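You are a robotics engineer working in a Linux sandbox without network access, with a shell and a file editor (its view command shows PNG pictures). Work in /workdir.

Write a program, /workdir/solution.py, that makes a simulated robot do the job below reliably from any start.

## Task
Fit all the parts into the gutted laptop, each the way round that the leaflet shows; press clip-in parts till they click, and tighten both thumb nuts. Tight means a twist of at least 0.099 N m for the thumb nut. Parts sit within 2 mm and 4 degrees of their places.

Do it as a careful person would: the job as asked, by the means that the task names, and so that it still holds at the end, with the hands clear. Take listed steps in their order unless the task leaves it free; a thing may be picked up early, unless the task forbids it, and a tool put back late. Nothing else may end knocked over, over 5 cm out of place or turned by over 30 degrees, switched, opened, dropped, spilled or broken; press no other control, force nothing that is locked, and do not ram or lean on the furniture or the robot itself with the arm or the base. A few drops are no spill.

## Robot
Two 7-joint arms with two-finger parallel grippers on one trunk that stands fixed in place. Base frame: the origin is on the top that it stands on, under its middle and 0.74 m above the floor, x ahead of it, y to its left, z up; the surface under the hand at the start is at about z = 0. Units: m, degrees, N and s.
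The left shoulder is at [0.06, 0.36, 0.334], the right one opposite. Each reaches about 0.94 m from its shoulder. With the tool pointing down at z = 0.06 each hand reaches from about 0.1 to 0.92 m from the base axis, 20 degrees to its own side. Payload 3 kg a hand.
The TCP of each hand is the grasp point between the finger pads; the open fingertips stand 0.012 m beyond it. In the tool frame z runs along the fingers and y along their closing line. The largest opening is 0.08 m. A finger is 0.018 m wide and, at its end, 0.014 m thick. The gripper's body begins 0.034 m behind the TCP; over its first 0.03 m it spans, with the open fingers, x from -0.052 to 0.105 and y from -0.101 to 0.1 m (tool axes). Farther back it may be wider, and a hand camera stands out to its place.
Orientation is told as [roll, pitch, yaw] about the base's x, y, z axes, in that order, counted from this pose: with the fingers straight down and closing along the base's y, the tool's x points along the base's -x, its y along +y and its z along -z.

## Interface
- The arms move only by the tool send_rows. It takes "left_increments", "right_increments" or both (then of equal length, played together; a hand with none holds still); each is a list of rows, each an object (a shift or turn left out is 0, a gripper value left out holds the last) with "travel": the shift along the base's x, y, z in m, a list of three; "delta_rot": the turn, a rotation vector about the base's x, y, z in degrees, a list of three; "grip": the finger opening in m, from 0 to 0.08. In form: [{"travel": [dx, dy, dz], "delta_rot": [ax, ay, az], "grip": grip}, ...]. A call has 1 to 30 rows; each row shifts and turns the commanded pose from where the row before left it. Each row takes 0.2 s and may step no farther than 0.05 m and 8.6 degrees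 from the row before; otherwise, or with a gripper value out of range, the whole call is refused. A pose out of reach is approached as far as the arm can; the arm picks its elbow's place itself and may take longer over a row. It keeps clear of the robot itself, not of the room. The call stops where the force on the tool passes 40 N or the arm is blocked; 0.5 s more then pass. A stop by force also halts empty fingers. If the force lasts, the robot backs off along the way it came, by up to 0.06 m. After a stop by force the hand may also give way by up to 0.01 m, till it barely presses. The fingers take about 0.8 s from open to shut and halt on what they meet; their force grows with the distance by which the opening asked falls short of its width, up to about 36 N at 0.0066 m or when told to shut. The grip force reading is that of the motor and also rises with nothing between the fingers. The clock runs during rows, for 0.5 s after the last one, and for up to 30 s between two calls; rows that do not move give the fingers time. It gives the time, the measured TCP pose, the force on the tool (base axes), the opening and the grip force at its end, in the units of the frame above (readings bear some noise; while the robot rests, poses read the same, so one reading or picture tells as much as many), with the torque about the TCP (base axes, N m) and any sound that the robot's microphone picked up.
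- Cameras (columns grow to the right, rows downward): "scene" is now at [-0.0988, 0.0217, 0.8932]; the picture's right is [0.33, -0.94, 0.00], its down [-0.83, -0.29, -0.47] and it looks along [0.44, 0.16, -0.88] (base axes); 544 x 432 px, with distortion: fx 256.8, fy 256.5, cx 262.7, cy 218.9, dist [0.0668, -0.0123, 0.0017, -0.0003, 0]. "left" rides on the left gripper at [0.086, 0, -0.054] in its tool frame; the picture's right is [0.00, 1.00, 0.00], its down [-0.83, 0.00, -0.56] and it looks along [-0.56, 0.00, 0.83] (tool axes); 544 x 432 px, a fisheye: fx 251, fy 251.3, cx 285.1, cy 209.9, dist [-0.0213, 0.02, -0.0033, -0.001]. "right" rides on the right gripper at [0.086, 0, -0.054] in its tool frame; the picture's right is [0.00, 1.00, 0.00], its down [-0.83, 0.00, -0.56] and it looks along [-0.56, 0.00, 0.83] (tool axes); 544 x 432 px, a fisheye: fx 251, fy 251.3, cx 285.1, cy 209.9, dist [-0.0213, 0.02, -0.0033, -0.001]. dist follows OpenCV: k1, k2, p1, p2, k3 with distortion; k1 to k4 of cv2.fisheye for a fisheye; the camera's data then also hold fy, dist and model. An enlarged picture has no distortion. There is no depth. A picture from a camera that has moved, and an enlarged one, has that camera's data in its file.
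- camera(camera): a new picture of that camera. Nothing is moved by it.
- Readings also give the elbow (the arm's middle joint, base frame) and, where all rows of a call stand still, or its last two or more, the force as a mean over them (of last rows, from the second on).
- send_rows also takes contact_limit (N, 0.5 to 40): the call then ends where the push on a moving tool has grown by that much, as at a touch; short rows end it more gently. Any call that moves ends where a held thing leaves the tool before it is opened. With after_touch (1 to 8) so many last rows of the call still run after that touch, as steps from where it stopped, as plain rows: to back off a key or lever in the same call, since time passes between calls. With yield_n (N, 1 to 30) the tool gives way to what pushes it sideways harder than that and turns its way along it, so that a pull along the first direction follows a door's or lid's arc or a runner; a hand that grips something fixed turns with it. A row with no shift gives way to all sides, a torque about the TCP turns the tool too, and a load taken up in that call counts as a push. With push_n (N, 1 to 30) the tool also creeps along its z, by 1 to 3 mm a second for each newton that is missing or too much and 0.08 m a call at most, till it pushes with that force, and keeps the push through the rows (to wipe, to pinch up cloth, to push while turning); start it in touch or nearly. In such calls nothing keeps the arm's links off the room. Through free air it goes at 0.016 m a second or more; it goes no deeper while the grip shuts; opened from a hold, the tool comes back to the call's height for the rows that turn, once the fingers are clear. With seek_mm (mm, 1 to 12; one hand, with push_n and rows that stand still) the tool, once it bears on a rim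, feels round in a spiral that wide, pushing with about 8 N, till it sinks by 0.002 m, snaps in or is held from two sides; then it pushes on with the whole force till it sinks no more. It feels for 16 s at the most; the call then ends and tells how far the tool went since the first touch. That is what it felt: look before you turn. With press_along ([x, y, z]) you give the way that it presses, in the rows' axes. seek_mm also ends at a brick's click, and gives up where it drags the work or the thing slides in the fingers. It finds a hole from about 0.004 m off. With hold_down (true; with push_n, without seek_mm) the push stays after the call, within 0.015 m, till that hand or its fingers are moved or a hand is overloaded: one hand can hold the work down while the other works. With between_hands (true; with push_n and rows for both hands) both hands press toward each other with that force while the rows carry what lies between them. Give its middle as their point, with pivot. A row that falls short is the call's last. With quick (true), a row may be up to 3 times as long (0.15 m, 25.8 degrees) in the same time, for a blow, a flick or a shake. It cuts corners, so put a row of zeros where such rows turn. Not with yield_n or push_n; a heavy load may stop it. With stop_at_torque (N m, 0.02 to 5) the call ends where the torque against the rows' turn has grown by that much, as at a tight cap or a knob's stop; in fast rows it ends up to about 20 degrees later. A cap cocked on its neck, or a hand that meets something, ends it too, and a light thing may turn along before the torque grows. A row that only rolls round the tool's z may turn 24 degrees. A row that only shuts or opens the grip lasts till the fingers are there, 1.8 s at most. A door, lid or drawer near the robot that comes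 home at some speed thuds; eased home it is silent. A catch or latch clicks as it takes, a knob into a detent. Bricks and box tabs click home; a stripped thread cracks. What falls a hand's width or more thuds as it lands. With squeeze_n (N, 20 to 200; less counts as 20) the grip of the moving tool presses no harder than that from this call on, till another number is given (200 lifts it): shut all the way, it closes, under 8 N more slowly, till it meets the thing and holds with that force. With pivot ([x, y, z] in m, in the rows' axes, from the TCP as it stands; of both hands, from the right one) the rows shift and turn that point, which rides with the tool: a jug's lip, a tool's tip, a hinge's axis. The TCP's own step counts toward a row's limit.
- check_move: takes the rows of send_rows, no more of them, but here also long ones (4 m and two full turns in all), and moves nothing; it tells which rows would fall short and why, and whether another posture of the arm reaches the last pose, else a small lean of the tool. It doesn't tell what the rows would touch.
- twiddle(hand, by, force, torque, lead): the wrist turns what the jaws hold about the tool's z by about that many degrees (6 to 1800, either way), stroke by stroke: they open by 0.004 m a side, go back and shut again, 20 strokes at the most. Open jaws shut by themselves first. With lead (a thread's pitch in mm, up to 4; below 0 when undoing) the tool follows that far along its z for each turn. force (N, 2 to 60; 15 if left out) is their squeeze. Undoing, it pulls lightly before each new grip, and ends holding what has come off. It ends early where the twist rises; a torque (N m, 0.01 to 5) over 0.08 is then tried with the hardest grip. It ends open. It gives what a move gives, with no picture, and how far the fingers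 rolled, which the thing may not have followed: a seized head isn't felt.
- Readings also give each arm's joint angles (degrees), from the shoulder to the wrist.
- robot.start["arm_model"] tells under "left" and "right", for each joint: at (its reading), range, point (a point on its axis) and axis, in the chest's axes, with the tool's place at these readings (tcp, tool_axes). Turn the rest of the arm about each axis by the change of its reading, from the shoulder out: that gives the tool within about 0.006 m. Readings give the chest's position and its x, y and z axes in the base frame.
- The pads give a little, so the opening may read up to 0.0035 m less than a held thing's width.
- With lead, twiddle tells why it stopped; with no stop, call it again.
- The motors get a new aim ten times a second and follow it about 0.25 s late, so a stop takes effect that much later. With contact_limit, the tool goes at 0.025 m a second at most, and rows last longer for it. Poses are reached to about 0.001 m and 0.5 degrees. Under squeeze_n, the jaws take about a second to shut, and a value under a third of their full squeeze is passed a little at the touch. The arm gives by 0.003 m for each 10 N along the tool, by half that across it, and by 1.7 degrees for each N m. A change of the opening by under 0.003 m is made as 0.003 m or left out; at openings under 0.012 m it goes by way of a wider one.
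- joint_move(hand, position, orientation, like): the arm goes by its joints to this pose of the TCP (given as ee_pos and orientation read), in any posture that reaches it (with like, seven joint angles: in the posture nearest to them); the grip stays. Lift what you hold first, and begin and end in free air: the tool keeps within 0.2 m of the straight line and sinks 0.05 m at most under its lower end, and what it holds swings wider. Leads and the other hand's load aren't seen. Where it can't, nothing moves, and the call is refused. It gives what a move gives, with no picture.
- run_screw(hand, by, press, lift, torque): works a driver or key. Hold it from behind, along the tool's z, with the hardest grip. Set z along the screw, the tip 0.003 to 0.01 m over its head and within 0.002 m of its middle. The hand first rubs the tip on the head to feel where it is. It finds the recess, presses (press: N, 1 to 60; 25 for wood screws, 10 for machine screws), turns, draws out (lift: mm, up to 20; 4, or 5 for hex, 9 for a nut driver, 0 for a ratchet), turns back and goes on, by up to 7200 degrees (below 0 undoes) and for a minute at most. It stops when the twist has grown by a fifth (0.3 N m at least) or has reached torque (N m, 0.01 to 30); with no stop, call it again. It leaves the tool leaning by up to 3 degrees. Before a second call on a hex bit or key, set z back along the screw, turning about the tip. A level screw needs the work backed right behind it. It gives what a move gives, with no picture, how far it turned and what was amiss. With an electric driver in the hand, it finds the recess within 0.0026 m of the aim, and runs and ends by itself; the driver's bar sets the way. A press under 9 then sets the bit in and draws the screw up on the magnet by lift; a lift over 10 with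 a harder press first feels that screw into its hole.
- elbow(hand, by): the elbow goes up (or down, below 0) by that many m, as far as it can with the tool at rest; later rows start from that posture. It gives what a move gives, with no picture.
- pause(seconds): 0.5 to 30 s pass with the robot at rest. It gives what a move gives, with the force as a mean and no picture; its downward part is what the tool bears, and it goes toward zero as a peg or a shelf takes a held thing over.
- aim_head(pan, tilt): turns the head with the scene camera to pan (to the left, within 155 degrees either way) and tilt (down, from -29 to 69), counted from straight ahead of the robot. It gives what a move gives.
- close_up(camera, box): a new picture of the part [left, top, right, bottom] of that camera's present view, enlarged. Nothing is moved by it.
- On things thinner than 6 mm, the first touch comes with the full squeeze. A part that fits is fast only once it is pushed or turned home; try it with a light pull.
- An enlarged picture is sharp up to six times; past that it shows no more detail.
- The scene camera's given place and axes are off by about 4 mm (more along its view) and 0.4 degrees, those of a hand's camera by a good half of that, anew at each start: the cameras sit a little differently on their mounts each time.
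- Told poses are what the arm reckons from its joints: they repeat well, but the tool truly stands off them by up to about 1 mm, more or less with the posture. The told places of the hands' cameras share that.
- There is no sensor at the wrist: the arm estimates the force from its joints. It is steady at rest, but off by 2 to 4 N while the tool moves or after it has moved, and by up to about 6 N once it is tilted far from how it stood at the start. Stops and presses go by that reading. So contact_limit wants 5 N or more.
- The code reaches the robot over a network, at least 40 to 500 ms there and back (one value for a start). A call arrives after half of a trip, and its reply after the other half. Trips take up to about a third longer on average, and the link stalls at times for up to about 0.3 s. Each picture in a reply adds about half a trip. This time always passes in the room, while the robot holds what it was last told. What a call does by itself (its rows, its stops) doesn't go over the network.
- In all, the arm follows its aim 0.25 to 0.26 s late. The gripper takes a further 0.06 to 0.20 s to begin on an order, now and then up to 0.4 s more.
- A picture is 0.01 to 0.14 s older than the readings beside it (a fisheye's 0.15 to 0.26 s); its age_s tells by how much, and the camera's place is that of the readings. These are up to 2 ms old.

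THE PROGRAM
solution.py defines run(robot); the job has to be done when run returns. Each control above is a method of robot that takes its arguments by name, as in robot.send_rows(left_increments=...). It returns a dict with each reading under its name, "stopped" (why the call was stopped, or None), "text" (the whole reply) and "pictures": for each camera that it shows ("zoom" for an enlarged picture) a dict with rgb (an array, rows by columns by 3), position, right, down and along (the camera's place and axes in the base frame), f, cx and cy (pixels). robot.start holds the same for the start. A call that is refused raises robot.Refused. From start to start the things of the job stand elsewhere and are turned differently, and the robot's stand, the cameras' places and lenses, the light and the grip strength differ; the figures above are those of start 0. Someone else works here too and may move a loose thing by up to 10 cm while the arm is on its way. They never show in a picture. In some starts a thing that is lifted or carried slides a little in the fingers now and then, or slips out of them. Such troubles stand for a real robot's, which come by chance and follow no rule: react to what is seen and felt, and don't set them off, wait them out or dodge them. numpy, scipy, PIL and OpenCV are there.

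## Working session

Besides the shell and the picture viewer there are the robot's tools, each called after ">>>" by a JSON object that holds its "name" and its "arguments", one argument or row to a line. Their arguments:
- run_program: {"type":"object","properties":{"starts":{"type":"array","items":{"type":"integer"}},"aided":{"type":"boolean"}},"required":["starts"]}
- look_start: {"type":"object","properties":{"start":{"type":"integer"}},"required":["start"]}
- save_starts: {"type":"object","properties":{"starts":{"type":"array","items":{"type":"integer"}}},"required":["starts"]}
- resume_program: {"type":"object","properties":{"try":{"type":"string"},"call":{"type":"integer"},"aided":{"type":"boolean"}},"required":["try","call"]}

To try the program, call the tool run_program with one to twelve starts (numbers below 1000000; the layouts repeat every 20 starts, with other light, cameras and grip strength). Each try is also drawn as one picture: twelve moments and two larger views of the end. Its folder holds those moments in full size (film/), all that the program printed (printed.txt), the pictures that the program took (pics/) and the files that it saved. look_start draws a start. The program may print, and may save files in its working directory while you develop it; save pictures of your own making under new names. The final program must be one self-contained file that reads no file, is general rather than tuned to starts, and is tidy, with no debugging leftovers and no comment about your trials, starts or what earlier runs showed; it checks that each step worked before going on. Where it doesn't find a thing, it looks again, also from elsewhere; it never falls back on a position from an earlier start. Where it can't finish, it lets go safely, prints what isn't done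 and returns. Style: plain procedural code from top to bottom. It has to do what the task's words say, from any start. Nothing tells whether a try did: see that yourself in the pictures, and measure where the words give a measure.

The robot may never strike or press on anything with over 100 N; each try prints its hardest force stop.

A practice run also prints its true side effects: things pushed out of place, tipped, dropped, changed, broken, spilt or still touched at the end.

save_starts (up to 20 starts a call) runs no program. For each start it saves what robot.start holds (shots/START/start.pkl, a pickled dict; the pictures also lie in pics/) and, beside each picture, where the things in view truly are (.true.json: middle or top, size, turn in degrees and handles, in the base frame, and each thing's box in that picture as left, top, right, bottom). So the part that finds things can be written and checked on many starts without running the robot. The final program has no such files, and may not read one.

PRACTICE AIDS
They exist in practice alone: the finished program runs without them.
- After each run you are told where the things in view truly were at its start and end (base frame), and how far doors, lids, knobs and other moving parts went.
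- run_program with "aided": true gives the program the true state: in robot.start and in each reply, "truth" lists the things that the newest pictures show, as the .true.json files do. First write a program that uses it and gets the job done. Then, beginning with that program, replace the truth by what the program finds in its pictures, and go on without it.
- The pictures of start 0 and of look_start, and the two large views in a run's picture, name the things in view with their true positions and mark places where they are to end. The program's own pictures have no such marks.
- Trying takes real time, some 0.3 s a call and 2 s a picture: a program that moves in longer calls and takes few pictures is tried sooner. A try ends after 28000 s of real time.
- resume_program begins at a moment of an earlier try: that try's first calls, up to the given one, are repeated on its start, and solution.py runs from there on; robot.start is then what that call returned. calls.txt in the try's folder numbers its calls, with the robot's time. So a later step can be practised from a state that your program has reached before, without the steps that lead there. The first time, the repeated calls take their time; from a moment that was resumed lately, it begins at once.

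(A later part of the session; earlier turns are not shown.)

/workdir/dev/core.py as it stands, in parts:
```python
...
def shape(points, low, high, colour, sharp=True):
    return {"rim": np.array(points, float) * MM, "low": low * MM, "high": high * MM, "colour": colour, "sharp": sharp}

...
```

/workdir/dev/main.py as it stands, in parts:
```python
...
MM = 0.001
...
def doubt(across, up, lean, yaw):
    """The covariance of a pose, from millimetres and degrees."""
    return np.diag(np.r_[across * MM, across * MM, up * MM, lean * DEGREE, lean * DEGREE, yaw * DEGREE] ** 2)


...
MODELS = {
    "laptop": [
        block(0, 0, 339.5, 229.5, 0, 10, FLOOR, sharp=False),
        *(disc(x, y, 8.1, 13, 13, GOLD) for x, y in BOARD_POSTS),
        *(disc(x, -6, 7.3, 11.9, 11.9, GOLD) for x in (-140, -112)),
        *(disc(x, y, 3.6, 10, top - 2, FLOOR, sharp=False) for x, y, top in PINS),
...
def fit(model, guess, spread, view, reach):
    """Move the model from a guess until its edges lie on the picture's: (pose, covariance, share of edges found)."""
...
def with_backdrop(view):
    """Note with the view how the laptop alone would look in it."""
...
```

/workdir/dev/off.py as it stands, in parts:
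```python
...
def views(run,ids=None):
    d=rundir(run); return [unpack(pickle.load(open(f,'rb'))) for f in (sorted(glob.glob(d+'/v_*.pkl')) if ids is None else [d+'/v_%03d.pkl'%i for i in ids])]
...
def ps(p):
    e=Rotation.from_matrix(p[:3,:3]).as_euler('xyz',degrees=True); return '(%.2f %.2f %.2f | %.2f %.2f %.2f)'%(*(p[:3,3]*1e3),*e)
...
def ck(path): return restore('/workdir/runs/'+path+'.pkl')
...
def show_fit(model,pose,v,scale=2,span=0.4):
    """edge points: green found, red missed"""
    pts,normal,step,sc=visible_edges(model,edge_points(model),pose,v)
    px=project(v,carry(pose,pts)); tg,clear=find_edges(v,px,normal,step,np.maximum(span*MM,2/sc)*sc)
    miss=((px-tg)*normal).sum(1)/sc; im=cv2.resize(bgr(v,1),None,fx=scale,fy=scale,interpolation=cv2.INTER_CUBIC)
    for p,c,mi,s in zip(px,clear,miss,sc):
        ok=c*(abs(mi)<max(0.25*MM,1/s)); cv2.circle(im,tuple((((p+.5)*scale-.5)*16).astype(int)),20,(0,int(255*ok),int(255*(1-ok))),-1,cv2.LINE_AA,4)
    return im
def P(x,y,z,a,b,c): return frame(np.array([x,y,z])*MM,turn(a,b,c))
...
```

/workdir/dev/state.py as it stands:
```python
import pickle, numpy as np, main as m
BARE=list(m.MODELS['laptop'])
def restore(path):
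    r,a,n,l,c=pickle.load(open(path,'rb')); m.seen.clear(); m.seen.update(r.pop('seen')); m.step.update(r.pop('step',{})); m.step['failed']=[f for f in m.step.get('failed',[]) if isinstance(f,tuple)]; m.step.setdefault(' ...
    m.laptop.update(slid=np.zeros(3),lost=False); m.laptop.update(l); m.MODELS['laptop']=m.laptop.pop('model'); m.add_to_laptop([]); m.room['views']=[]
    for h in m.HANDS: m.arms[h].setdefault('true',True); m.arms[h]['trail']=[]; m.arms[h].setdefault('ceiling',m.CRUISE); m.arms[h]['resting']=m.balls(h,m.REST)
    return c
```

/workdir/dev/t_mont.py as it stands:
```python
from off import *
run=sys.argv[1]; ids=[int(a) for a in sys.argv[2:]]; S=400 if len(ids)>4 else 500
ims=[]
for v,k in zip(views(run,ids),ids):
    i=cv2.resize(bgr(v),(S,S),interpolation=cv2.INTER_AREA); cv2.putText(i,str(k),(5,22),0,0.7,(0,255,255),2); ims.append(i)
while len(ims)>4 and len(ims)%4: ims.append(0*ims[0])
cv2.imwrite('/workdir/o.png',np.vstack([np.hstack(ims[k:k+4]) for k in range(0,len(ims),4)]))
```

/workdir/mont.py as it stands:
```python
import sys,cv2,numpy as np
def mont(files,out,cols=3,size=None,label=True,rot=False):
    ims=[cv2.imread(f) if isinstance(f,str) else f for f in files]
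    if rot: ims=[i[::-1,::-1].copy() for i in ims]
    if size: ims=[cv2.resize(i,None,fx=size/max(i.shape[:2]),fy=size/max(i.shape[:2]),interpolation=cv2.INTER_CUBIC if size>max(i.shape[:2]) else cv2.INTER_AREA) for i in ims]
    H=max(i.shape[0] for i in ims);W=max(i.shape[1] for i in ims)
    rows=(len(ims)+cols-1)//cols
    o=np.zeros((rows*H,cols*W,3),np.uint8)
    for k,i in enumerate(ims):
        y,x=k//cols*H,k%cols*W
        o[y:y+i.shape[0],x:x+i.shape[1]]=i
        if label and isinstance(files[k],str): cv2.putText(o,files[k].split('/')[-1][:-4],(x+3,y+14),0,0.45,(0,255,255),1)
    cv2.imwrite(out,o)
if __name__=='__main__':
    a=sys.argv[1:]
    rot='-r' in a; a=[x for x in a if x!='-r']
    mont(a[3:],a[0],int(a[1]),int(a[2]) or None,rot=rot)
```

```bash
cd /workdir && cat dev/wrap.py; cat dev/off.py; cat src/40_pictures.py src/50_finding.py
```

```text
import sys,time,pickle,traceback
sys.path.insert(0,'/workdir/dev')
import numpy as np, cv2
import main as m
np.set_printoptions(suppress=True,linewidth=200,legacy='1.25')
LOG=open('log.txt','w',buffering=1); T0=time.time(); N=dict(pic=0,call=0)
def log(*a): print('%4d %5.0f'%(N['call'],time.time()-T0),*a,file=LOG)
def ps(p):
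    e=m.Rotation.from_matrix(p[:3,:3]).as_euler('xyz',degrees=True); return '(%.2f %.2f %.2f | %.2f %.2f %.2f)'%(*(p[:3,3]*1e3),*e)
class Proxy:
    def __init__(s,r): s._r=r; s.start=r.start; s.Refused=r.Refused
    def __getattr__(s,name):
        f=getattr(s._r,name)
        def call(**k):
            N['call']+=1
            try: r=f(**k)
            except s.Refused as e: log(name,'REFUSED',e); N['call']-=1; raise
            if name in('camera','close_up','aim_head','check_move'): return r
            h=k.get('hand') or ('left' if 'left_increments' in k else 'right')
            opt={a:b for a,b in k.items() if 'increments' not in a and a not in('hand','position','orientation','like')}
            dq=np.abs(np.array(k['like'])-r[h+'_joint angles']).max().round() if 'like' in k else ''
            extra=[l for l in r['text'].split('\n') if not l.startswith(('left_','right_','time_s','chest','head pan','stopped in')) and 'joints allow' not in l]
            rows=k.get(h+'_increments')
            if rows: dq=np.round(np.sum([x.get('travel',[0,0,0]) for x in rows],0)*1e3,1).tolist(),np.round(np.sum([x.get('delta_rot',[0,0,0]) for x in rows],0),1).tolist()
            log(name[:4],h[0],opt or '',dq,'t',r['time_s'],'(%.1f %.1f %.1f)'%tuple(np.array(r[h+'_ee_pos'])*1e3),r[h+'_orientation'],'F',r[h+'_contact_force'],'gap',r[h+'_finger_gap'],'gf',r[h+'_gripper_force'],'STOP %s'%r['stopped'] if r['stopped'] else '',' / '.join(extra)[:400])
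            return r
        return call
def pack(v):
    d={k:x for k,x in v.items() if k not in('rgb','hidden','maps')}
    d['jpg']=cv2.imencode('.jpg',np.clip(v['rgb'][...,::-1]*0.85,0,255).astype(np.uint8),[1,96,cv2.IMWRITE_JPEG_SAMPLING_FACTOR,cv2.IMWRITE_JPEG_SAMPLING_FACTOR_444])[1]; d['hid']=cv2.imencode('.png',v['hidden'])[1]; return d
_pic=m.picture_of
def pic(robot,hand,point,reach):
    v=_pic(robot,hand,point,reach); v['n']=N['pic']; N['pic']+=1; v['hand']=hand; v['tool']=m.tool_pose(hand)
    pickle.dump(pack(v),open('v_%03d.pkl'%v['n'],'wb')); log('picture',v['n'],hand,np.round(point,3),reach); return v
m.picture_of=pic
def save(tag):
    room={k:v for k,v in m.room.items() if k!='views'}; room['seen']=m.seen; room['step']=m.step
    pickle.dump((room,m.arms,{k:v for k,v in m.now.items() if k!='pictures'},dict(m.laptop,model=m.MODELS['laptop']),N['call']),open('ck_%s.pkl'%tag,'wb')); log('CHECKPOINT',tag,'call',N['call'])
def load(path,robot):
    from state import restore
    N['call']=restore(path); m.now.update(robot.start)
    for h in m.HANDS: m.arms[h]['parked']=m.arms[h]['parked'] and abs(m.posture(h)-m.REST).max()<20
def trace(name,show):
    f=getattr(m,name)
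    def g(*a,**k):
        t=time.time()
        try: r=f(*a,**k)
        except m.Trouble as e: log('<'+name,'TROUBLE',e); raise
        log('<'+name,'%.1fs'%(time.time()-t),show(a,r)); return r
    setattr(m,name,g)
def trace2(name,show):
    f=getattr(m,name)
    def g(*a,**k):
        t=time.time(); r=f(*a,**k)
        if sys._getframe(1).f_code.co_name!='clear_place': log('<'+name,'%.1fs'%(time.time()-t),show(a,r))
        return r
    setattr(m,name,g)
def sd(c): 
    s=np.sqrt(np.diag(c)); return '±(%.2f %.2f %.2f | %.2f %.2f %.2f)'%(*(s[:3]*1e3),*np.degrees(s[3:]))
_fit=m.fit
def fit(model,guess,spread,view,reach):
    r=_fit(model,guess,spread,view,reach)
    if sys._getframe(1).f_code.co_name not in('outline_fit','calibrate'):
        log('   fit',sys._getframe(1).f_code.co_name,'v',view.get('n'),ps(r[0]),'d',ps(m.inv(guess)@r[0]),sd(r[1]),'share %.2f'%r[2])
    return r
m.fit=fit
trace('locate',lambda a,r:(r[0],ps(r[1])))
trace('calibrate',lambda a,r:(a[1],ps(m.arms[a[1]]['mount']),ps(m.laptop['pose'])))
trace2('best_plan',lambda a,r:(round(r[0],1),r[1],round(m.heading(r[2])),ps(r[3]['tool']),r[3].get('exact'),round(r[3]['opening']*1e3)) if r[1] else None)
trace('clear_place',lambda a,r:r is not None and ps(r))
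trace('pick',lambda a,r:ps(m.arms[a[1]]['load']['pose']@a[4]['tool']))
trace('set_in',lambda a,r:round(r*1e3,1))
trace('press',lambda a,r:r)
trace('push',lambda a,r:round(r*1e3,1))
trace('come_down',lambda a,r:(r[0],ps(r[1])))
trace('draw_out',lambda a,r:'')
trace('slide_laptop',lambda a,r:np.round(m.laptop['slid'],3))
trace('find_laptop',lambda a,r:ps(m.laptop['pose']))
trace('tighten_again',lambda a,r:r)
trace('lay_down',lambda a,r:'')
trace('screw_down',lambda a,r:r)
trace('find_leaflet',lambda a,r:ps(m.room['leaflet']))
trace('inspect',lambda a,r:r is not None and ps(m.inv(a[3])@r))
trace('fit_part',lambda a,r:a[1])
_pick=m.pick
def pick(*a):
    _pick(*a); save('picked%d'%len(m.laptop['fitted']))
m.pick=pick
def steps(robot,a=None,b=19,go_on=True):
    a=len(m.laptop['fitted']) if a is None else a
    for n,(kind,seat) in list(enumerate(m.seats()))[a:b]:
        log('STEP',n,kind)
        ok=m.do_step(robot,kind,seat)
        if not ok:
            log('FAILED',n,kind); print('FAILED',n,kind)
            if not go_on or n==0: break
            try: m.recover(robot)
            except m.Trouble as e: print(e)
            m.laptop['fitted'].append(('none',np.eye(4)))
        save('done%d'%n)
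    for h in m.HANDS: m.persist(robot,2,m.park,h)
def whole(robot,b=19):
    robot=Proxy(robot); ok=m.get_ready(robot); save('ready')
    if ok: steps(robot,0,b)
    return robot
SAID=[]
def _print(*a):
    t=' '.join(map(str,a)); log('SAY',t); SAID.append((len(m.laptop['fitted']),t))
m.print=_print
def report():
    import collections
    c=collections.Counter((n,t.replace('Trouble: ','').replace('the ','')[:60]) for n,t in SAID)
    print('; '.join('%d %s%s'%(n,t,' x%d'%k if k>1 else '') for (n,t),k in list(c.items())[:12]))
_whole=whole
def whole(robot,b=19):
    try: _whole(robot,b)
    finally: report()
trace('cramped_grip',lambda a,r:r and (r[0],ps(r[1]['tool']),[np.round(j).astype(int).tolist() for j in r[1]['way']]))
trace('rake_plan',lambda a,r:(r[0],ps(r[2]['tool']),ps(r[3]),np.round(r[4],3)))
trace('rake_out',lambda a,r:'')
def resume(robot,run,tag):
    robot=Proxy(robot); load('/workdir/runs/%s/ck_%s.pkl'%(run,tag),robot); return robot
trace('roll_over',lambda a,r:a[2])
import sys,glob,pickle,json,time; sys.path[:0]=['/workdir/dev','/workdir']
import main as m
from main import *
from mont import mont
np.set_printoptions(suppress=True,linewidth=200)
def unpack(d):
    d=dict(d); d['rgb']=cv2.imdecode(d.pop('jpg'),1)[...,::-1].astype(np.float32)/0.85; d['hidden']=cv2.imdecode(d.pop('hid'),0); return d
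def rundir(run): return sorted(glob.glob(f'/workdir/runs/{run}'))[-1]
def views(run,ids=None):
    d=rundir(run); return [unpack(pickle.load(open(f,'rb'))) for f in (sorted(glob.glob(d+'/v_*.pkl')) if ids is None else [d+'/v_%03d.pkl'%i for i in ids])]
def bgr(v,mask=False):
    im=np.clip(v['rgb'][...,::-1],0,255).astype(np.uint8).copy()
    if mask: im[v['hidden']>0,2]=np.minimum(im[v['hidden']>0,2].astype(int)+50,255)
    return im
def ps(p):
    e=Rotation.from_matrix(p[:3,:3]).as_euler('xyz',degrees=True); return '(%.2f %.2f %.2f | %.2f %.2f %.2f)'%(*(p[:3,3]*1e3),*e)
NAMES={'gutted laptop':'laptop','laptop speaker':'speaker','slim hard disk':'hard disk','flat battery pack':'battery'}
def truth(k):
    out=[]
    for f in glob.glob(f'/workdir/shots/{k}/pics/*.true.json'):
        for t in json.load(open(f))['things']:
            n=NAMES.get(t['name'],t['name']); p=flat(*t['centre'][:2],t['foot_top_z'][0],t['yaw'])
            if n=='heat sink': p=p@flat(.0505,-.008,0)
            if not any(a==n and apart(b,p)<0.003 for a,b in out): out.append((n,p))
    return out
def setup(run,ids=None):
    r,a,n=pickle.load(open(rundir(run)+'/state.pkl','rb')); room.clear(); room.update(r); arms.update(a); now.update(n)
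    room['views']=V=views(run,ids)
    for v in V: v['maps']={}
    return V
def overlay(model,pose,v,col=(255,0,255),im=None):
    pts=visible_edges(model,edge_points(model),pose,v)[0]; im=bgr(v,1) if im is None else im
    for p in project(v,carry(pose,pts)): cv2.circle(im,tuple((p*16).astype(int)),8,col,-1,cv2.LINE_AA,4)
    return im
CARDS=('processor','solid state stick','wifi card','ram module','coin cell')
COUNT={'ram module':2,'speaker':2,'hinge cover':2,'thumb nut':2}
from state import restore, BARE
def ck(path): return restore('/workdir/runs/'+path+'.pkl')
def seat_of(n): return flat(*np.array(STEPS[n][1:])*MM)
def show_fit(model,pose,v,scale=2,span=0.4):
    """edge points: green found, red missed"""
    pts,normal,step,sc=visible_edges(model,edge_points(model),pose,v)
    px=project(v,carry(pose,pts)); tg,clear=find_edges(v,px,normal,step,np.maximum(span*MM,2/sc)*sc)
    miss=((px-tg)*normal).sum(1)/sc; im=cv2.resize(bgr(v,1),None,fx=scale,fy=scale,interpolation=cv2.INTER_CUBIC)
    for p,c,mi,s in zip(px,clear,miss,sc):
        ok=c*(abs(mi)<max(0.25*MM,1/s)); cv2.circle(im,tuple((((p+.5)*scale-.5)*16).astype(int)),20,(0,int(255*ok),int(255*(1-ok))),-1,cv2.LINE_AA,4)
    return im
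def P(x,y,z,a,b,c): return frame(np.array([x,y,z])*MM,turn(a,b,c))
PAL=[(0,0,255),(0,128,255),(0,200,200),(0,200,0),(200,200,0),(255,0,0),(255,0,255),(128,0,128),(0,0,0),(90,90,90),(0,80,140),(140,80,0),(80,140,0),(150,150,255),(255,150,150)]
def scatter(x,y,c=None,xl=None,yl=None,size=(480,400)):
    im=np.full((size[1],size[0],3),255,np.uint8); xl=xl or (min(x),max(x)); yl=yl or (min(y),max(y))
    X=lambda v:int(35+(v-xl[0])/(xl[1]-xl[0])*(size[0]-45)); Y=lambda v:int(size[1]-20-(v-yl[0])/(yl[1]-yl[0])*(size[1]-30))
    for v in np.linspace(*xl,7): cv2.line(im,(X(v),0),(X(v),size[1]-20),(220,)*3); cv2.putText(im,'%.3g'%v,(X(v)-12,size[1]-5),0,.4,(0,0,0))
    for v in np.linspace(*yl,7): cv2.line(im,(35,Y(v)),(size[0],Y(v)),(220,)*3); cv2.putText(im,'%.3g'%v,(0,Y(v)+4),0,.4,(0,0,0))
    for i,(a,b) in enumerate(zip(x,y)): cv2.circle(im,(X(a),Y(b)),2,PAL[int(c[i])%15] if c is not None else (0,0,0),-1)
    return im
# ---------------------------------------------------------------- pictures

CAMERA = frame((0.086, 0, -0.054), np.array([(0, 1, 0), (-0.8276, 0, -0.5613), (-0.5613, 0, 0.8276)]).T)


def project(view, points):
    ahead = carry(inv(view["pose"]), points)
    return view["f"] * ahead[..., :2] / np.maximum(ahead[..., 2:], 0.01) + view["centre"]


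def sample(image, pixels, how=cv2.INTER_LINEAR, beyond=0):
    pixels = np.asarray(pixels, np.float32).reshape(len(pixels), -1, 2)
    return cv2.remap(image, pixels[..., 0], pixels[..., 1], how, borderValue=beyond)


def as_view(picture):
    axes = Rotation.from_matrix(np.array([picture["right"], picture["down"], picture["along"]]).T).as_matrix()
    return {"pose": frame(picture["position"], axes), "f": picture["f"], "rgb": picture["rgb"].astype(np.float32),
            "centre": np.array([picture["cx"], picture["cy"]])}


def is_teal(rgb):
    red, green, blue = np.moveaxis(rgb, -1, 0)
    return (green > 1.15 * red + 2) & (blue > 1.1 * red) & (np.abs(green - blue) < 0.25 * green)


def picture_of(robot, hand, point, reach):
    """An enlarged view of what lies within reach of a point, with the hand's own parts marked as hidden."""
    arm, camera = arms[hand], tool_pose(hand) @ CAMERA
    lens, ray = arm["lens"], carry(inv(camera @ arm["mount"]), point)
    middle = lens["f"] * np.arctan2(norm(ray[:2]), ray[2]) * ray[:2] / (norm(ray[:2]) + 1e-9) + (lens["cx"], lens["cy"])
    half = np.clip(lens["f"] * np.arctan(reach / norm(ray)), 45, 150)
    middle = np.clip(middle, half, np.array(lens["rgb"].shape[1::-1]) - half)
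    box = [int(edge) for edge in (*(middle - half), *(middle + half))]
    view = as_view(robot.close_up(camera=hand, box=box)["pictures"]["zoom"])
    view.update(told=view["pose"], pose=view["pose"] @ arm["mount"], hand=hand, point=np.array(point), maps={},
                rgb=cv2.GaussianBlur(view["rgb"], (0, 0), 0.8))
    view["hidden"] = np.zeros(view["rgb"].shape[:2], np.uint8)
    gap = now[hand + "_finger_gap"] / 2
    finger = [(x, gap + y, z) for x in (-0.011, 0.011)
              for y, z in ((-MM, TIP), (0.015, TIP), (-MM, -0.04), (0.036, -0.04))]
    body = list(itertools.product((-0.05, 0.035), (-0.11, 0.11), (-0.031, -0.06)))
    for part in (np.array(finger), np.array(finger) * (1, -1, 1), np.array(body)):
        hide(view, carry(tool_pose(hand), part))
    return view


def hide(view, points, margin=1):
    outline = cv2.convexHull(np.clip(project(view, points), -9999, 9999).astype(np.int32))
    cv2.fillConvexPoly(view["hidden"], outline, 1)
    cv2.polylines(view["hidden"], [outline], True, 1, 2 * margin)


def measure_room(robot):
    """Find the table's edges, and with them the walls, in the band that shows most of the table's colour."""
    x, y = np.meshgrid(np.arange(-0.4, 1.1, 0.004), np.arange(-1.4, 1.6, 0.004))
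    table = room.setdefault("table", np.zeros(x.shape, np.uint8))
    for pan, down in ((50, 58), (-45, 62), (0, 62)):
        now.update(robot.aim_head(pan=pan, tilt=down))
        picture = robot.camera(camera="scene")["pictures"]["scene"]
        view = as_view(picture)
        lens = np.array([[view["f"], 0, picture["cx"]], [0, picture["fy"], picture["cy"]], [0, 0, 1]])
        straight = cv2.undistort(cv2.blur(view["rgb"], (2, 2)), lens, np.array(picture["dist"]))
        table |= sample(np.uint8(is_teal(straight)), project(view, np.dstack([x, y, 0 * x])), cv2.INTER_NEAREST)
    table = cv2.morphologyEx(table, cv2.MORPH_OPEN, np.ones((9, 9), np.uint8))
    middle = x[0, np.convolve(table.sum(0), np.ones(int(TABLE_DEPTH / 0.004)), "same").argmax()]
    table[np.abs(x - middle) > TABLE_DEPTH / 2 + 0.05] = 0
    across, along = x[0, table.sum(0) > 60], y[table.sum(1) > 12, 0]
    if len(across) < 100 or len(along) < 200:
        raise Trouble("the table is not in sight")
    room.update(front=across.min(), back=across.max(), right=along.min(), left=along.max())


def in_sight(pose, point):
    """Whether the camera would have a clear line to a point, with the tool at this pose."""
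    ray = np.linspace(carry(pose, CAMERA[:3, 3]), point, 12)[:-1]
    feet = np.vstack([balls(h, posture(h))[:4] for h in HANDS])
    return between(np.c_[ray, 0 * ray[:, 0]], feet) > 0 and ("leaflet" not in room or room_gap(ray).min() > 0)


def overlook(robot, hand, point, height, turned=0):
    """Bring the camera over a point, with the tool at this height and the wrist turned about so much from plain."""
    plain, options = bearing_of(hand, point) + turned, []
    for slant, aside in itertools.product((10, 22, 34, 44), range(-180, 180, 30)):
        ahead = (height - CAMERA[2, 3]) * np.tan(slant * DEGREE) - CAMERA[0, 3]
        place = carry(flat(point[0], point[1], height, plain + aside), (-ahead, 0, 0))
        options.append((5 * slant + abs(aside), upright(*place, plain + aside)))
    return go(robot, hand, [pose for _, pose in sorted(options, key=lambda o: o[0]) if in_sight(pose, point)])


def nearest_hands(point):
    return sorted(HANDS, key=lambda hand: norm(arms[hand]["points"][0, :2] - point[:2]))


def balance(hand):
    """Scale the camera's colours so that the table has its own."""
    table = [view["rgb"][is_teal(view["rgb"])] for view in room["views"] if view["hand"] == hand]
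    if not sum(len(pixels) for pixels in table):
        raise Trouble(f"the {hand} camera does not see the table")
    arms[hand]["gain"] = np.float32(TABLE / np.median(np.vstack(table), axis=0))


def survey(robot, turned=0):
    """Take pictures of the whole table from above."""
    room["views"] = []
    across = np.linspace(room["left"] - 0.17, room["right"] + 0.17, 6)
    spots = [np.array((x, y, 0.0)) for y in across for x in (room["back"] - 0.19, room["front"] + 0.2)]
    feet = np.array([arms[hand]["points"][0, :2] for hand in HANDS])
    for hand in HANDS:
        for spot in spots:
            if nearest_hands(spot)[0] == hand:
                spot[0] += 0.14 * (norm(feet - spot[:2], axis=1).min() < 0.15)
                try:
                    overlook(robot, hand, spot, OVER_ALL, turned)
                    room["views"].append(picture_of(robot, hand, spot, 0.27))
                except Trouble as trouble:
                    print("Part of the table is not seen:", trouble)
        balance(hand)


# ---------------------------------------------------------------- finding a thing in a picture

def proper(kind):
    """The part's own name, however it lies."""
    return kind.split(" on its ")[0]


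def radius(model):
    return max(norm(shape["rim"], axis=1).max() for shape in model)


def paint(model, to_pixels, size):
    """The model's colour and height in each pixel, drawn slice by slice from the bottom up."""
    colour, height, slices = np.full((*size, 3), TABLE, np.uint8), np.full(size, -1.0, np.float32), []
    for k, shape in enumerate(model):
        levels = np.linspace(shape["low"], shape["high"], int(np.ceil((shape["high"] - shape["low"]) / (0.4 * MM))) + 1)
        rims = to_pixels(np.concatenate(np.broadcast_arrays(shape["rim"], levels[:, None, None]), axis=2)[..., :3])
        rims = np.clip(rims * 16, -2 ** 20, 2 ** 20).astype(np.int32)
        if rims.max((0, 1)).min() > 0 and (rims.min((0, 1)) < (16 * size[1], 16 * size[0])).all():
            side = [shape["shade"] * c for c in shape["colour"]]
            slices += [(z, k, rim, shape["colour"] if z == levels[-1] else side) for z, rim in zip(levels, rims)]
    for z, _, rim, tone in sorted(slices, key=lambda s: s[:2]):
        cv2.fillPoly(colour, [rim], tone, cv2.LINE_8, 4)
        cv2.fillPoly(height, [rim], float(z), cv2.LINE_8, 4)
    return colour, height


def tint_and_light(rgb):
    """The tint as a complex number, which white glare leaves as it is, and the brightness."""
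    red, green, blue = np.moveaxis(rgb, -1, 0)
    return red - 0.94 * green + 1j * (blue - 1.01 * green), rgb.mean(-1)


def likeness(view, colour):
    """How much each pixel looks like the colour, in shade or under glare, from 0 to 1."""
    if colour not in view["maps"]:
        tint, light = tint_and_light(view["rgb"][::2, ::2] * arms[view["hand"]]["gain"])
        own_tint, own_light = tint_and_light(np.float32(colour))
        if abs(own_tint) > 20:
            ratio = tint / own_tint
            like = np.exp(-0.5 * (np.angle(ratio) / 0.26) ** 2) * np.clip(2.4 * np.abs(ratio) - 0.5, 0, 1)
        else:
            lighter = np.log((light + 30) / (own_light + 30))
            lighter = np.clip(lighter, -0.1 if colour == DARK else -9, 0 if colour in (STEEL, WHITE) else 9)
            like = np.exp(-0.5 * ((np.abs(tint) / (8 + 0.06 * light)) ** 4 + (lighter / 0.28) ** 2))
        view["maps"][colour] = np.float32(like)
    return view["maps"][colour]


def stencils(model, pixel):
    """For each colour of the model, and for the ground about it, where it lies when seen from above."""
    half = int(radius(model) / pixel) + 5
    fine = 3 * (2 * half + 1)
    colour, height = paint(model, lambda p: 3 * p[..., :2] / pixel + (fine - 1) / 2, (fine, fine))
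    masks = {tone: (colour == tone).all(2) & (height >= 0) for tone in {s["colour"] for s in model} - {HOLE}}
    away = cv2.distanceTransform(np.uint8(height < 0), cv2.DIST_L2, 3)
    masks["ground"] = (away > 3) & (away < 12)
    masks = {tone: cv2.resize(np.float32(mask), None, fx=1 / 3, fy=1 / 3, interpolation=cv2.INTER_AREA) ** 2
             for tone, mask in masks.items()}
    return {tone: mask for tone, mask in masks.items() if mask.sum() > 1}, np.median(height[height >= 0])


def search(kind, view, near, reach, turns=180, fineness=14):
    """The poses within reach of one, at its level, where the picture's colours suit the thing: (score, pose)."""
    model = MODELS[kind]
    pixel = np.clip(radius(model) / fineness, 0.5 * MM, 60 * MM / fineness)
    masks, top = stencils(model, pixel)
    half = len(next(iter(masks.values()))) // 2
    steps = np.arange(-int(reach / pixel) - half - 1, int(reach / pixel) + half + 2) * pixel
    x, y = np.meshgrid(steps + near[0, 3], steps + near[1, 3])
    grid = np.dstack([x, y, 0 * x + near[2, 3] + top])
    pixels = project(view, grid)
    open_view = sample(1 - view["hidden"], pixels, cv2.INTER_NEAREST)
    blur, maps = 0.25 * pixel * view["f"] / norm(view["pose"][:3, 3] - near[:3, 3]), {}
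    for tone in masks:
        image = likeness(view, tone) if tone != "ground" else np.maximum.reduce(
            [likeness(view, TABLE), likeness(view, PINK), likeness(view, DARK) * (proper(kind) in CARDS),
             0.25 - 0.25 * likeness(view, model[0]["colour"])])
        maps[tone] = np.where(open_view, sample(cv2.GaussianBlur(image, (0, 0), blur), pixels / 2), np.float32(0.2))
    maps["ground"] = np.maximum(maps["ground"], np.float32(0.6 * in_laptop(grid) * (kind != "laptop")))
    turns = min(turns, ALIKE_AFTER.get(kind, 360) / 2) * (ALIKE_AFTER.get(kind, 360) > 90)
    yaws = heading(near) + np.linspace(-turns, turns, 2 * int(turns * DEGREE * radius(model) / pixel / 2.2) + 1)
    weights = {tone: 2 if tone == "ground" else min(1, mask.sum() / 20) for tone, mask in masks.items()}
    scores = []
    for yaw in yaws:
        spin, total = cv2.getRotationMatrix2D((half, half), -yaw, 1), 0
        for tone, mask in masks.items():
            share = cv2.matchTemplate(maps[tone], cv2.warpAffine(mask, spin, mask.shape) / mask.sum(), cv2.TM_CCORR)
            total = total + weights[tone] * np.log(np.maximum(share, 0) + 0.02)
        scores.append(np.exp(total / sum(weights.values())))
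    best, which = np.max(scores, axis=0), np.argmax(scores, axis=0)
    rows, cols = np.nonzero((best >= cv2.dilate(best, np.ones((half, half), np.uint8))) & (best > 0.25))
    found = [(best[r, c], flat(x[0, c + half], y[r + half, 0], near[2, 3], yaws[which[r, c]]))
             for r, c in zip(rows, cols)]
    return sorted(found, key=lambda f: -f[0])


CHANNELS = np.float32([(0.27, 0.27, 0.27), (1, -0.94, 0), (0, -1.01, 1)]).T     # brightness counts less than tint


def edge_points(model):
    """Points on the upper and lower rims, the way each rim runs there, and whether it is a lower one."""
    found, spacing = [], np.clip(radius(model) / 60, 0.6 * MM, 1.2 * MM)
    for shape in model:
        if shape["sharp"]:
            side = np.roll(shape["rim"], -1, 0) - shape["rim"]
            length = norm(side, axis=1)
            ends = np.cumsum(length)
            count = max(12, int(ends[-1] / spacing))
            along = (np.arange(count) + 0.5) * ends[-1] / count
            k = np.searchsorted(ends, along)
            way = side[k] / length[k, None]
            xy = shape["rim"][k] + side[k] - way * (ends[k] - along)[:, None]
            for under, z in enumerate([shape["high"]] + [shape["low"]] * int(shape["high"] - shape["low"] > 0.7 * MM)):
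                found.append(np.c_[xy, np.full(count, z), way, np.zeros(count), np.full(count, under)])
    return np.vstack(found)


def visible_edges(model, edges, pose, view):
    """The edge points that the view should show, the picture's normal at each, and the step in colour across it."""
    colour, height = paint(model, lambda p: project(view, carry(pose, p)), view["hidden"].shape)
    if "backdrop" in view:
        colour[height < 0] = view["backdrop"][height < 0]
    points, way, under = edges[:, :3], edges[:, 3:6], edges[:, 6] > 0
    pixels = project(view, carry(pose, points))
    along = project(view, carry(pose, points + 0.1 * MM * way)) - pixels
    normal = along[:, ::-1] * (1, -1) / (norm(along, axis=1)[:, None] + 1e-9)
    eye = carry(inv(pose), view["pose"][:3, 3]) - points
    sides = pixels[:, None] + normal[:, None] * np.array([[-2.0], [2.0]])
    jump = np.diff(sample(colour, sides, cv2.INTER_NEAREST) @ CHANNELS, axis=1)[:, 0]
    shown = (pixels > 5).all(1) & (pixels < np.array(height.shape[::-1]) - 6).all(1) & (norm(jump, axis=1) > 3)
    shown &= ~under | (way[:, 1] * eye[:, 0] - way[:, 0] * eye[:, 1] > 0.05 * eye[:, 2])
    shown &= carry(inv(view["pose"]) @ pose, points)[:, 2] > 0.03
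    shown &= sample(height, sides, cv2.INTER_NEAREST).min(1) < points[:, 2] + 0.25 * MM
    shown &= sample(view["hidden"], pixels, cv2.INTER_NEAREST)[:, 0] == 0
    return points[shown], normal[shown], jump[shown], view["f"] / norm(eye[shown], axis=1)


def find_edges(view, pixels, normal, jump, reach):
    """Where along its normal each edge lies in the picture, and how clear it is."""
    reach = np.maximum(reach, 2.0)[:, None]
    span = int(reach.max()) + 3
    offsets = np.arange(-span, span + 1.0)
    line = pixels[:, None] + normal[:, None] * offsets[:, None]
    colours = sum(sample(view["rgb"], line + k * normal[:, None, ::-1] * (1, -1)) for k in (-2, 0, 2)) / 3
    slope = np.gradient(colours * arms[view["hand"]]["gain"] @ CHANNELS, axis=1)
    size = norm(slope, axis=2)
    agree = np.einsum("nsc,nc->ns", slope, jump / norm(jump, axis=1)[:, None]) / (size + 1e-6)
    peak = (size >= np.roll(size, 1, 1)) & (size > np.roll(size, -1, 1)) & (np.abs(offsets) <= reach)
    score = peak * size / (size + 4) * (1.5 + agree) * np.exp(-0.7 * (offsets / reach) ** 2)
    each, best = np.arange(len(pixels)), np.clip(score.argmax(1), 1, 2 * span - 1)
    a, b, c = (size[each, best + k] for k in (-1, 0, 1))
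    shift = offsets[best] + np.clip(0.5 * (a - c) / np.minimum(a - 2 * b + c, -1e-6), -0.5, 0.5)
    clear = (score[each, best] > 0) * b ** 2 / (b ** 2 + 5)
    return pixels + normal * shift[:, None], clear * np.where(agree[each, best] > 0, 1, view.get("contrary", 0.3))


def fit(model, guess, spread, view, reach):
    """Move the model from a guess until its edges lie on the picture's: (pose, covariance, share of edges found)."""
    edges, pose, firmness = edge_points(model), guess, inv(spread)
    for turn_number in range(9):
        if turn_number % 3 == 0:
            points, normal, jump, scale = visible_edges(model, edges, pose, view)
            if len(points) < 15:
                return guess, spread, 0.0
        span = np.maximum(max(0.4 * MM, reach * 0.68 ** turn_number), 2 / scale)
        target, clear = find_edges(view, project(view, carry(pose, points)), normal, jump, span * scale)
        trust = clear * min(1, 25 / len(points)) / ((0.1 * MM) ** 2 + (0.4 / scale) ** 2)
        for _ in range(3):
            in_camera = inv(view["pose"]) @ pose
            ahead = carry(in_camera, points)
            miss = ((project(view, carry(pose, points)) - target) * normal).sum(1) / scale
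            pull = np.c_[normal, -(normal * ahead[:, :2]).sum(1) / ahead[:, 2]] @ in_camera[:3, :3]
            slope = np.c_[pull, np.cross(points, pull)] * (view["f"] / ahead[:, 2] / scale)[:, None]
            weight = trust / (1 + (miss / (0.45 * span)) ** 2) ** 2
            total = slope.T @ (slope * weight[:, None]) + firmness
            excess = slope.T @ (weight * miss) + firmness @ difference(inv(guess) @ pose)
            pose = pose @ nudge(-np.linalg.solve(total, excess))
    contrast = np.minimum(norm(jump, axis=1), 60)
    return pose, inv(total), np.average(clear * (np.abs(miss) < np.maximum(0.25 * MM, 1 / scale)), weights=contrast)
```

```bash
cd /workdir && grep -n -A14 'picture 97 ' runs/078_start138/log.txt | cut -c1-220; grep -A8 'picture 99 ' runs/078_start138/log.txt | cut -c1-220; grep -A3 'picture 100 ' runs/078_start138/log.txt | cut -c1-220; python dev/t_mont.py 078_start138 97 98 99 100
```

```text
779: 596   577 picture 97 left [ 0.196 -0.113  0.015] 0.16
780- 596   579    fit settle v 97 (201.61 -110.84 16.23 | -0.62 -0.89 -88.99) d (0.02 -0.02 -0.00 | -0.60 -0.85 -0.07) ±(0.24 0.16 1.42 | 2.46 2.26 0.56) share 0.90
781- 596   579    fit settle v 97 (201.97 -112.78 -0.27 | -0.00 0.00 -88.75) d (-0.81 -0.80 0.03 | -0.00 0.00 0.26) ±(0.12 0.13 0.35 | 0.15 0.15 0.63) share 0.69
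782- 596   580    fit settle v 97 (201.75 -111.19 13.82 | -0.00 -0.01 -89.00) d (-0.05 -0.05 0.12 | -0.00 -0.01 0.00) ±(0.10 0.10 0.34 | 0.15 0.15 0.49) share 0.94
783- 596   580 <locate 6.5s ('wifi card', '(201.75 -111.19 13.82 | -0.00 -0.01 -89.00)')
784- 596   580 <best_plan 0.0s (0.9, 'left', -89, '(-0.00 -0.00 11.70 | 180.00 0.00 -90.00)', True, 34)
785- 596   580 <best_plan 0.0s None
786- 597   581 join l  1.0 t 820.3 (262.3 -109.5 80.2) [0.0, 0.0, 1.1] F [-0.1, 0.2, 1.7] gap 0.0603 gf 0.1  
787- 598   581 send l  ([0.0, 0.0, 0.0], [0, 0, 0]) t 821.4 (262.2 -109.6 80.2) [0.0, 0.0, 1.0] F [-0.1, 0.2, 1.7] gap 0.0543 gf 0.1  
788- 599   582 picture 98 left [ 0.207 -0.111  0.016] 0.033073967020566836
789- 599   582    fit settle v 98 (202.33 -110.71 14.05 | 0.85 -0.11 -88.89) d (-0.47 0.59 0.23 | 0.85 -0.10 0.11) ±(0.11 0.10 0.60 | 2.06 2.38 0.49) share 0.26
790- 599   582    fit settle v 98 (206.12 -110.08 -0.27 | -0.00 -0.00 -89.75) d (-0.46 0.75 0.03 | -0.00 -0.00 -0.85) ±(0.10 0.09 0.33 | 0.15 0.15 0.54) share 0.17
791- 599   582    fit settle v 98 (202.34 -110.69 13.76 | 0.00 -0.00 -88.87) d (-0.01 -0.04 0.06 | 0.00 -0.00 0.02) ±(0.07 0.07 0.31 | 0.15 0.15 0.46) share 0.27
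792- 599   582 <pick TROUBLE the wifi card is not where it was
793- 599   582 <fit_part TROUBLE the wifi card is not where it was
 601   583 picture 99 left [ 0.202 -0.111  0.016] 0.16
 601   585    fit settle v 99 (201.15 -110.65 16.33 | -0.44 -0.96 -88.93) d (0.06 -0.01 -0.22 | -0.42 -0.91 -0.04) ±(0.25 0.14 1.44 | 2.47 2.31 0.57) share 0.89
 601   585    fit settle v 99 (201.21 -112.75 -0.27 | -0.00 0.00 -88.67) d (-0.81 -0.79 0.03 | -0.00 0.00 0.27) ±(0.12 0.13 0.35 | 0.15 0.15 0.64) share 0.68
 601   585    fit settle v 99 (201.25 -111.03 13.81 | -0.00 -0.01 -88.97) d (-0.06 -0.05 0.11 | -0.00 -0.01 -0.03) ±(0.11 0.10 0.34 | 0.15 0.15 0.50) share 0.94
 601   585 <locate 3.3s ('wifi card', '(201.25 -111.03 13.81 | -0.00 -0.01 -88.97)')
 601   585 <best_plan 0.0s (0.8, 'left', -89, '(0.00 0.00 11.70 | 180.00 0.00 90.00)', True, 34)
 601   585 <best_plan 0.0s None
 602   586 join l  3.0 t 829.2 (141.4 -112.1 80.8) [0.1, -0.1, -179.0] F [1.1, 0.5, 0.7] gap 0.0543 gf 0.0  
 603   587 send l  ([0.0, 0.0, 0.0], [0, 0, 0]) t 830.1 (141.5 -112.1 80.7) [0.1, -0.1, -178.8] F [1.1, 0.5, 0.8] gap 0.0543 gf 0.1  
 604   587 picture 100 left [ 0.206 -0.111  0.016] 0.033073967020566836
 604   587    fit settle v 100 (201.53 -110.80 14.02 | -0.32 -0.23 -88.21) d (-0.22 0.28 0.21 | -0.32 -0.22 0.76) ±(0.13 0.26 0.99 | 2.33 2.50 0.53) share 0.12
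 604   588    fit settle v 100 (199.08 -110.84 -0.33 | 0.00 -0.00 -88.29) d (0.10 0.58 -0.03 | 0.00 -0.00 -0.08) ±(0.11 0.13 0.33 | 0.15 0.15 0.52) share 0.23
 604   588    fit settle v 100 (201.46 -110.81 13.72 | -0.00 -0.00 -88.16) d (0.02 -0.01 0.02 | -0.00 -0.00 0.05) ±(0.10 0.13 0.33 | 0.15 0.15 0.50) share 0.12
```

View /workdir/o.png

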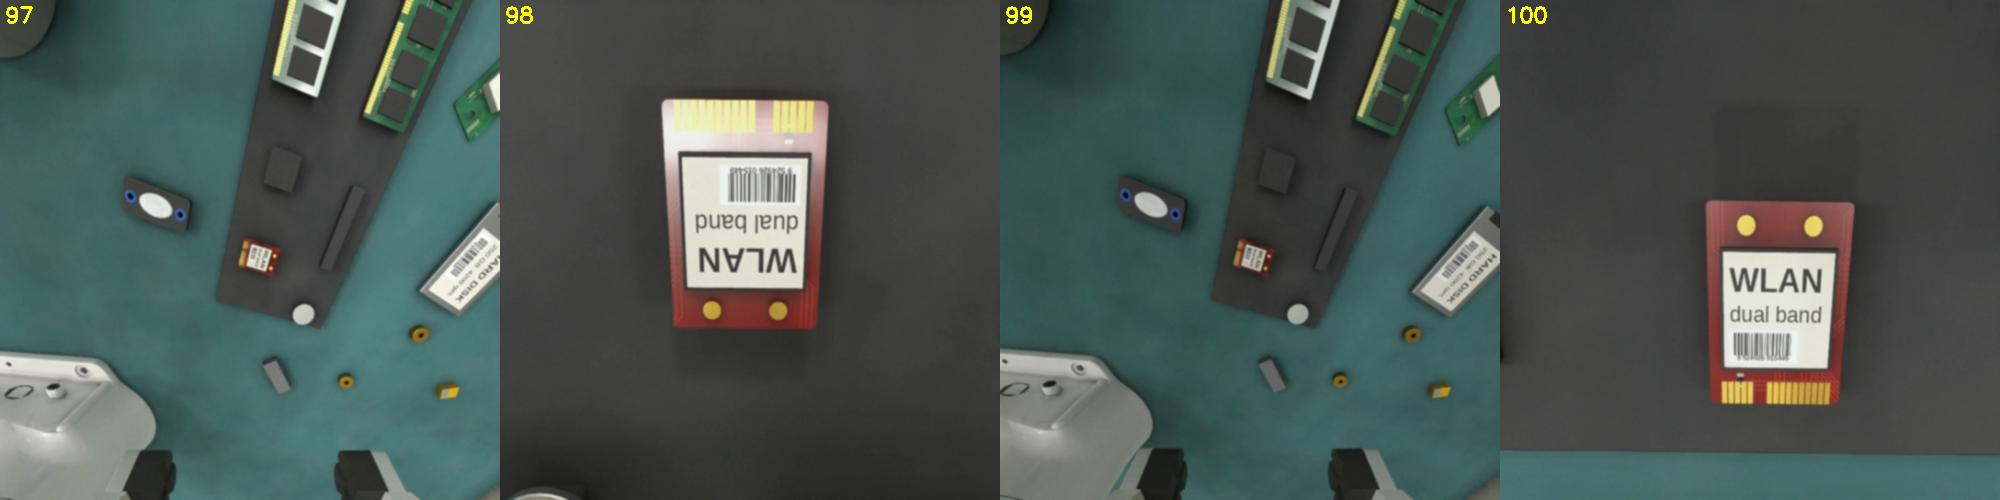

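```bash
cd /workdir && cat > /tmp/t1.py <<'E'
import sys; sys.path.insert(0,'/workdir/dev')
from off import *
ck('078_start138/ck_done2')
V=views('078_start138',[98,100]); ims=[]
for v,p in zip(V,[P(202.34,-110.69,13.76,0,0,-88.87),P(201.46,-110.81,13.72,0,0,-88.16)]):
    v['maps']={}; with_backdrop(v); print(v['rgb'].shape,v['f'],v['centre'],ps(v['pose']))
    r=fit(MODELS['wifi card'],p,doubt(1.5,0.35,0.15,2),v,1.2*MM); print(ps(r[0]),r[2])
    r2=fit(MODELS['wifi card'],p,doubt(3,8,4,4),v,2.5*MM); print(ps(r2[0]),r2[2])
    ims.append(show_fit(MODELS['wifi card'],r[0],v,2))
h=max(i.shape[0] for i in ims)
cv2.imwrite('o.png',np.hstack([np.pad(i,((0,h-i.shape[0]),(0,0),(0,0))) for i in ims]))
E
python /tmp/t1.py
```

```text
(544, 544, 3) 805.2 [280.4 604.6] (177.88 -111.91 130.27 | 145.59 -0.01 91.65)
(202.34 -110.70 13.82 | 0.00 -0.00 -88.97) 0.2904892807620033
(202.33 -110.71 14.07 | 0.92 0.05 -88.96) 0.2814719961651276
(544, 544, 3) 724.3 [276.2 653.9] (225.91 -111.09 130.48 | 145.49 0.01 -88.17)
(201.47 -110.81 13.74 | -0.00 -0.00 -88.15) 0.15331555909102668
(201.50 -111.06 7.04 | 0.54 -0.37 -88.78) 0.2727000610853432
```

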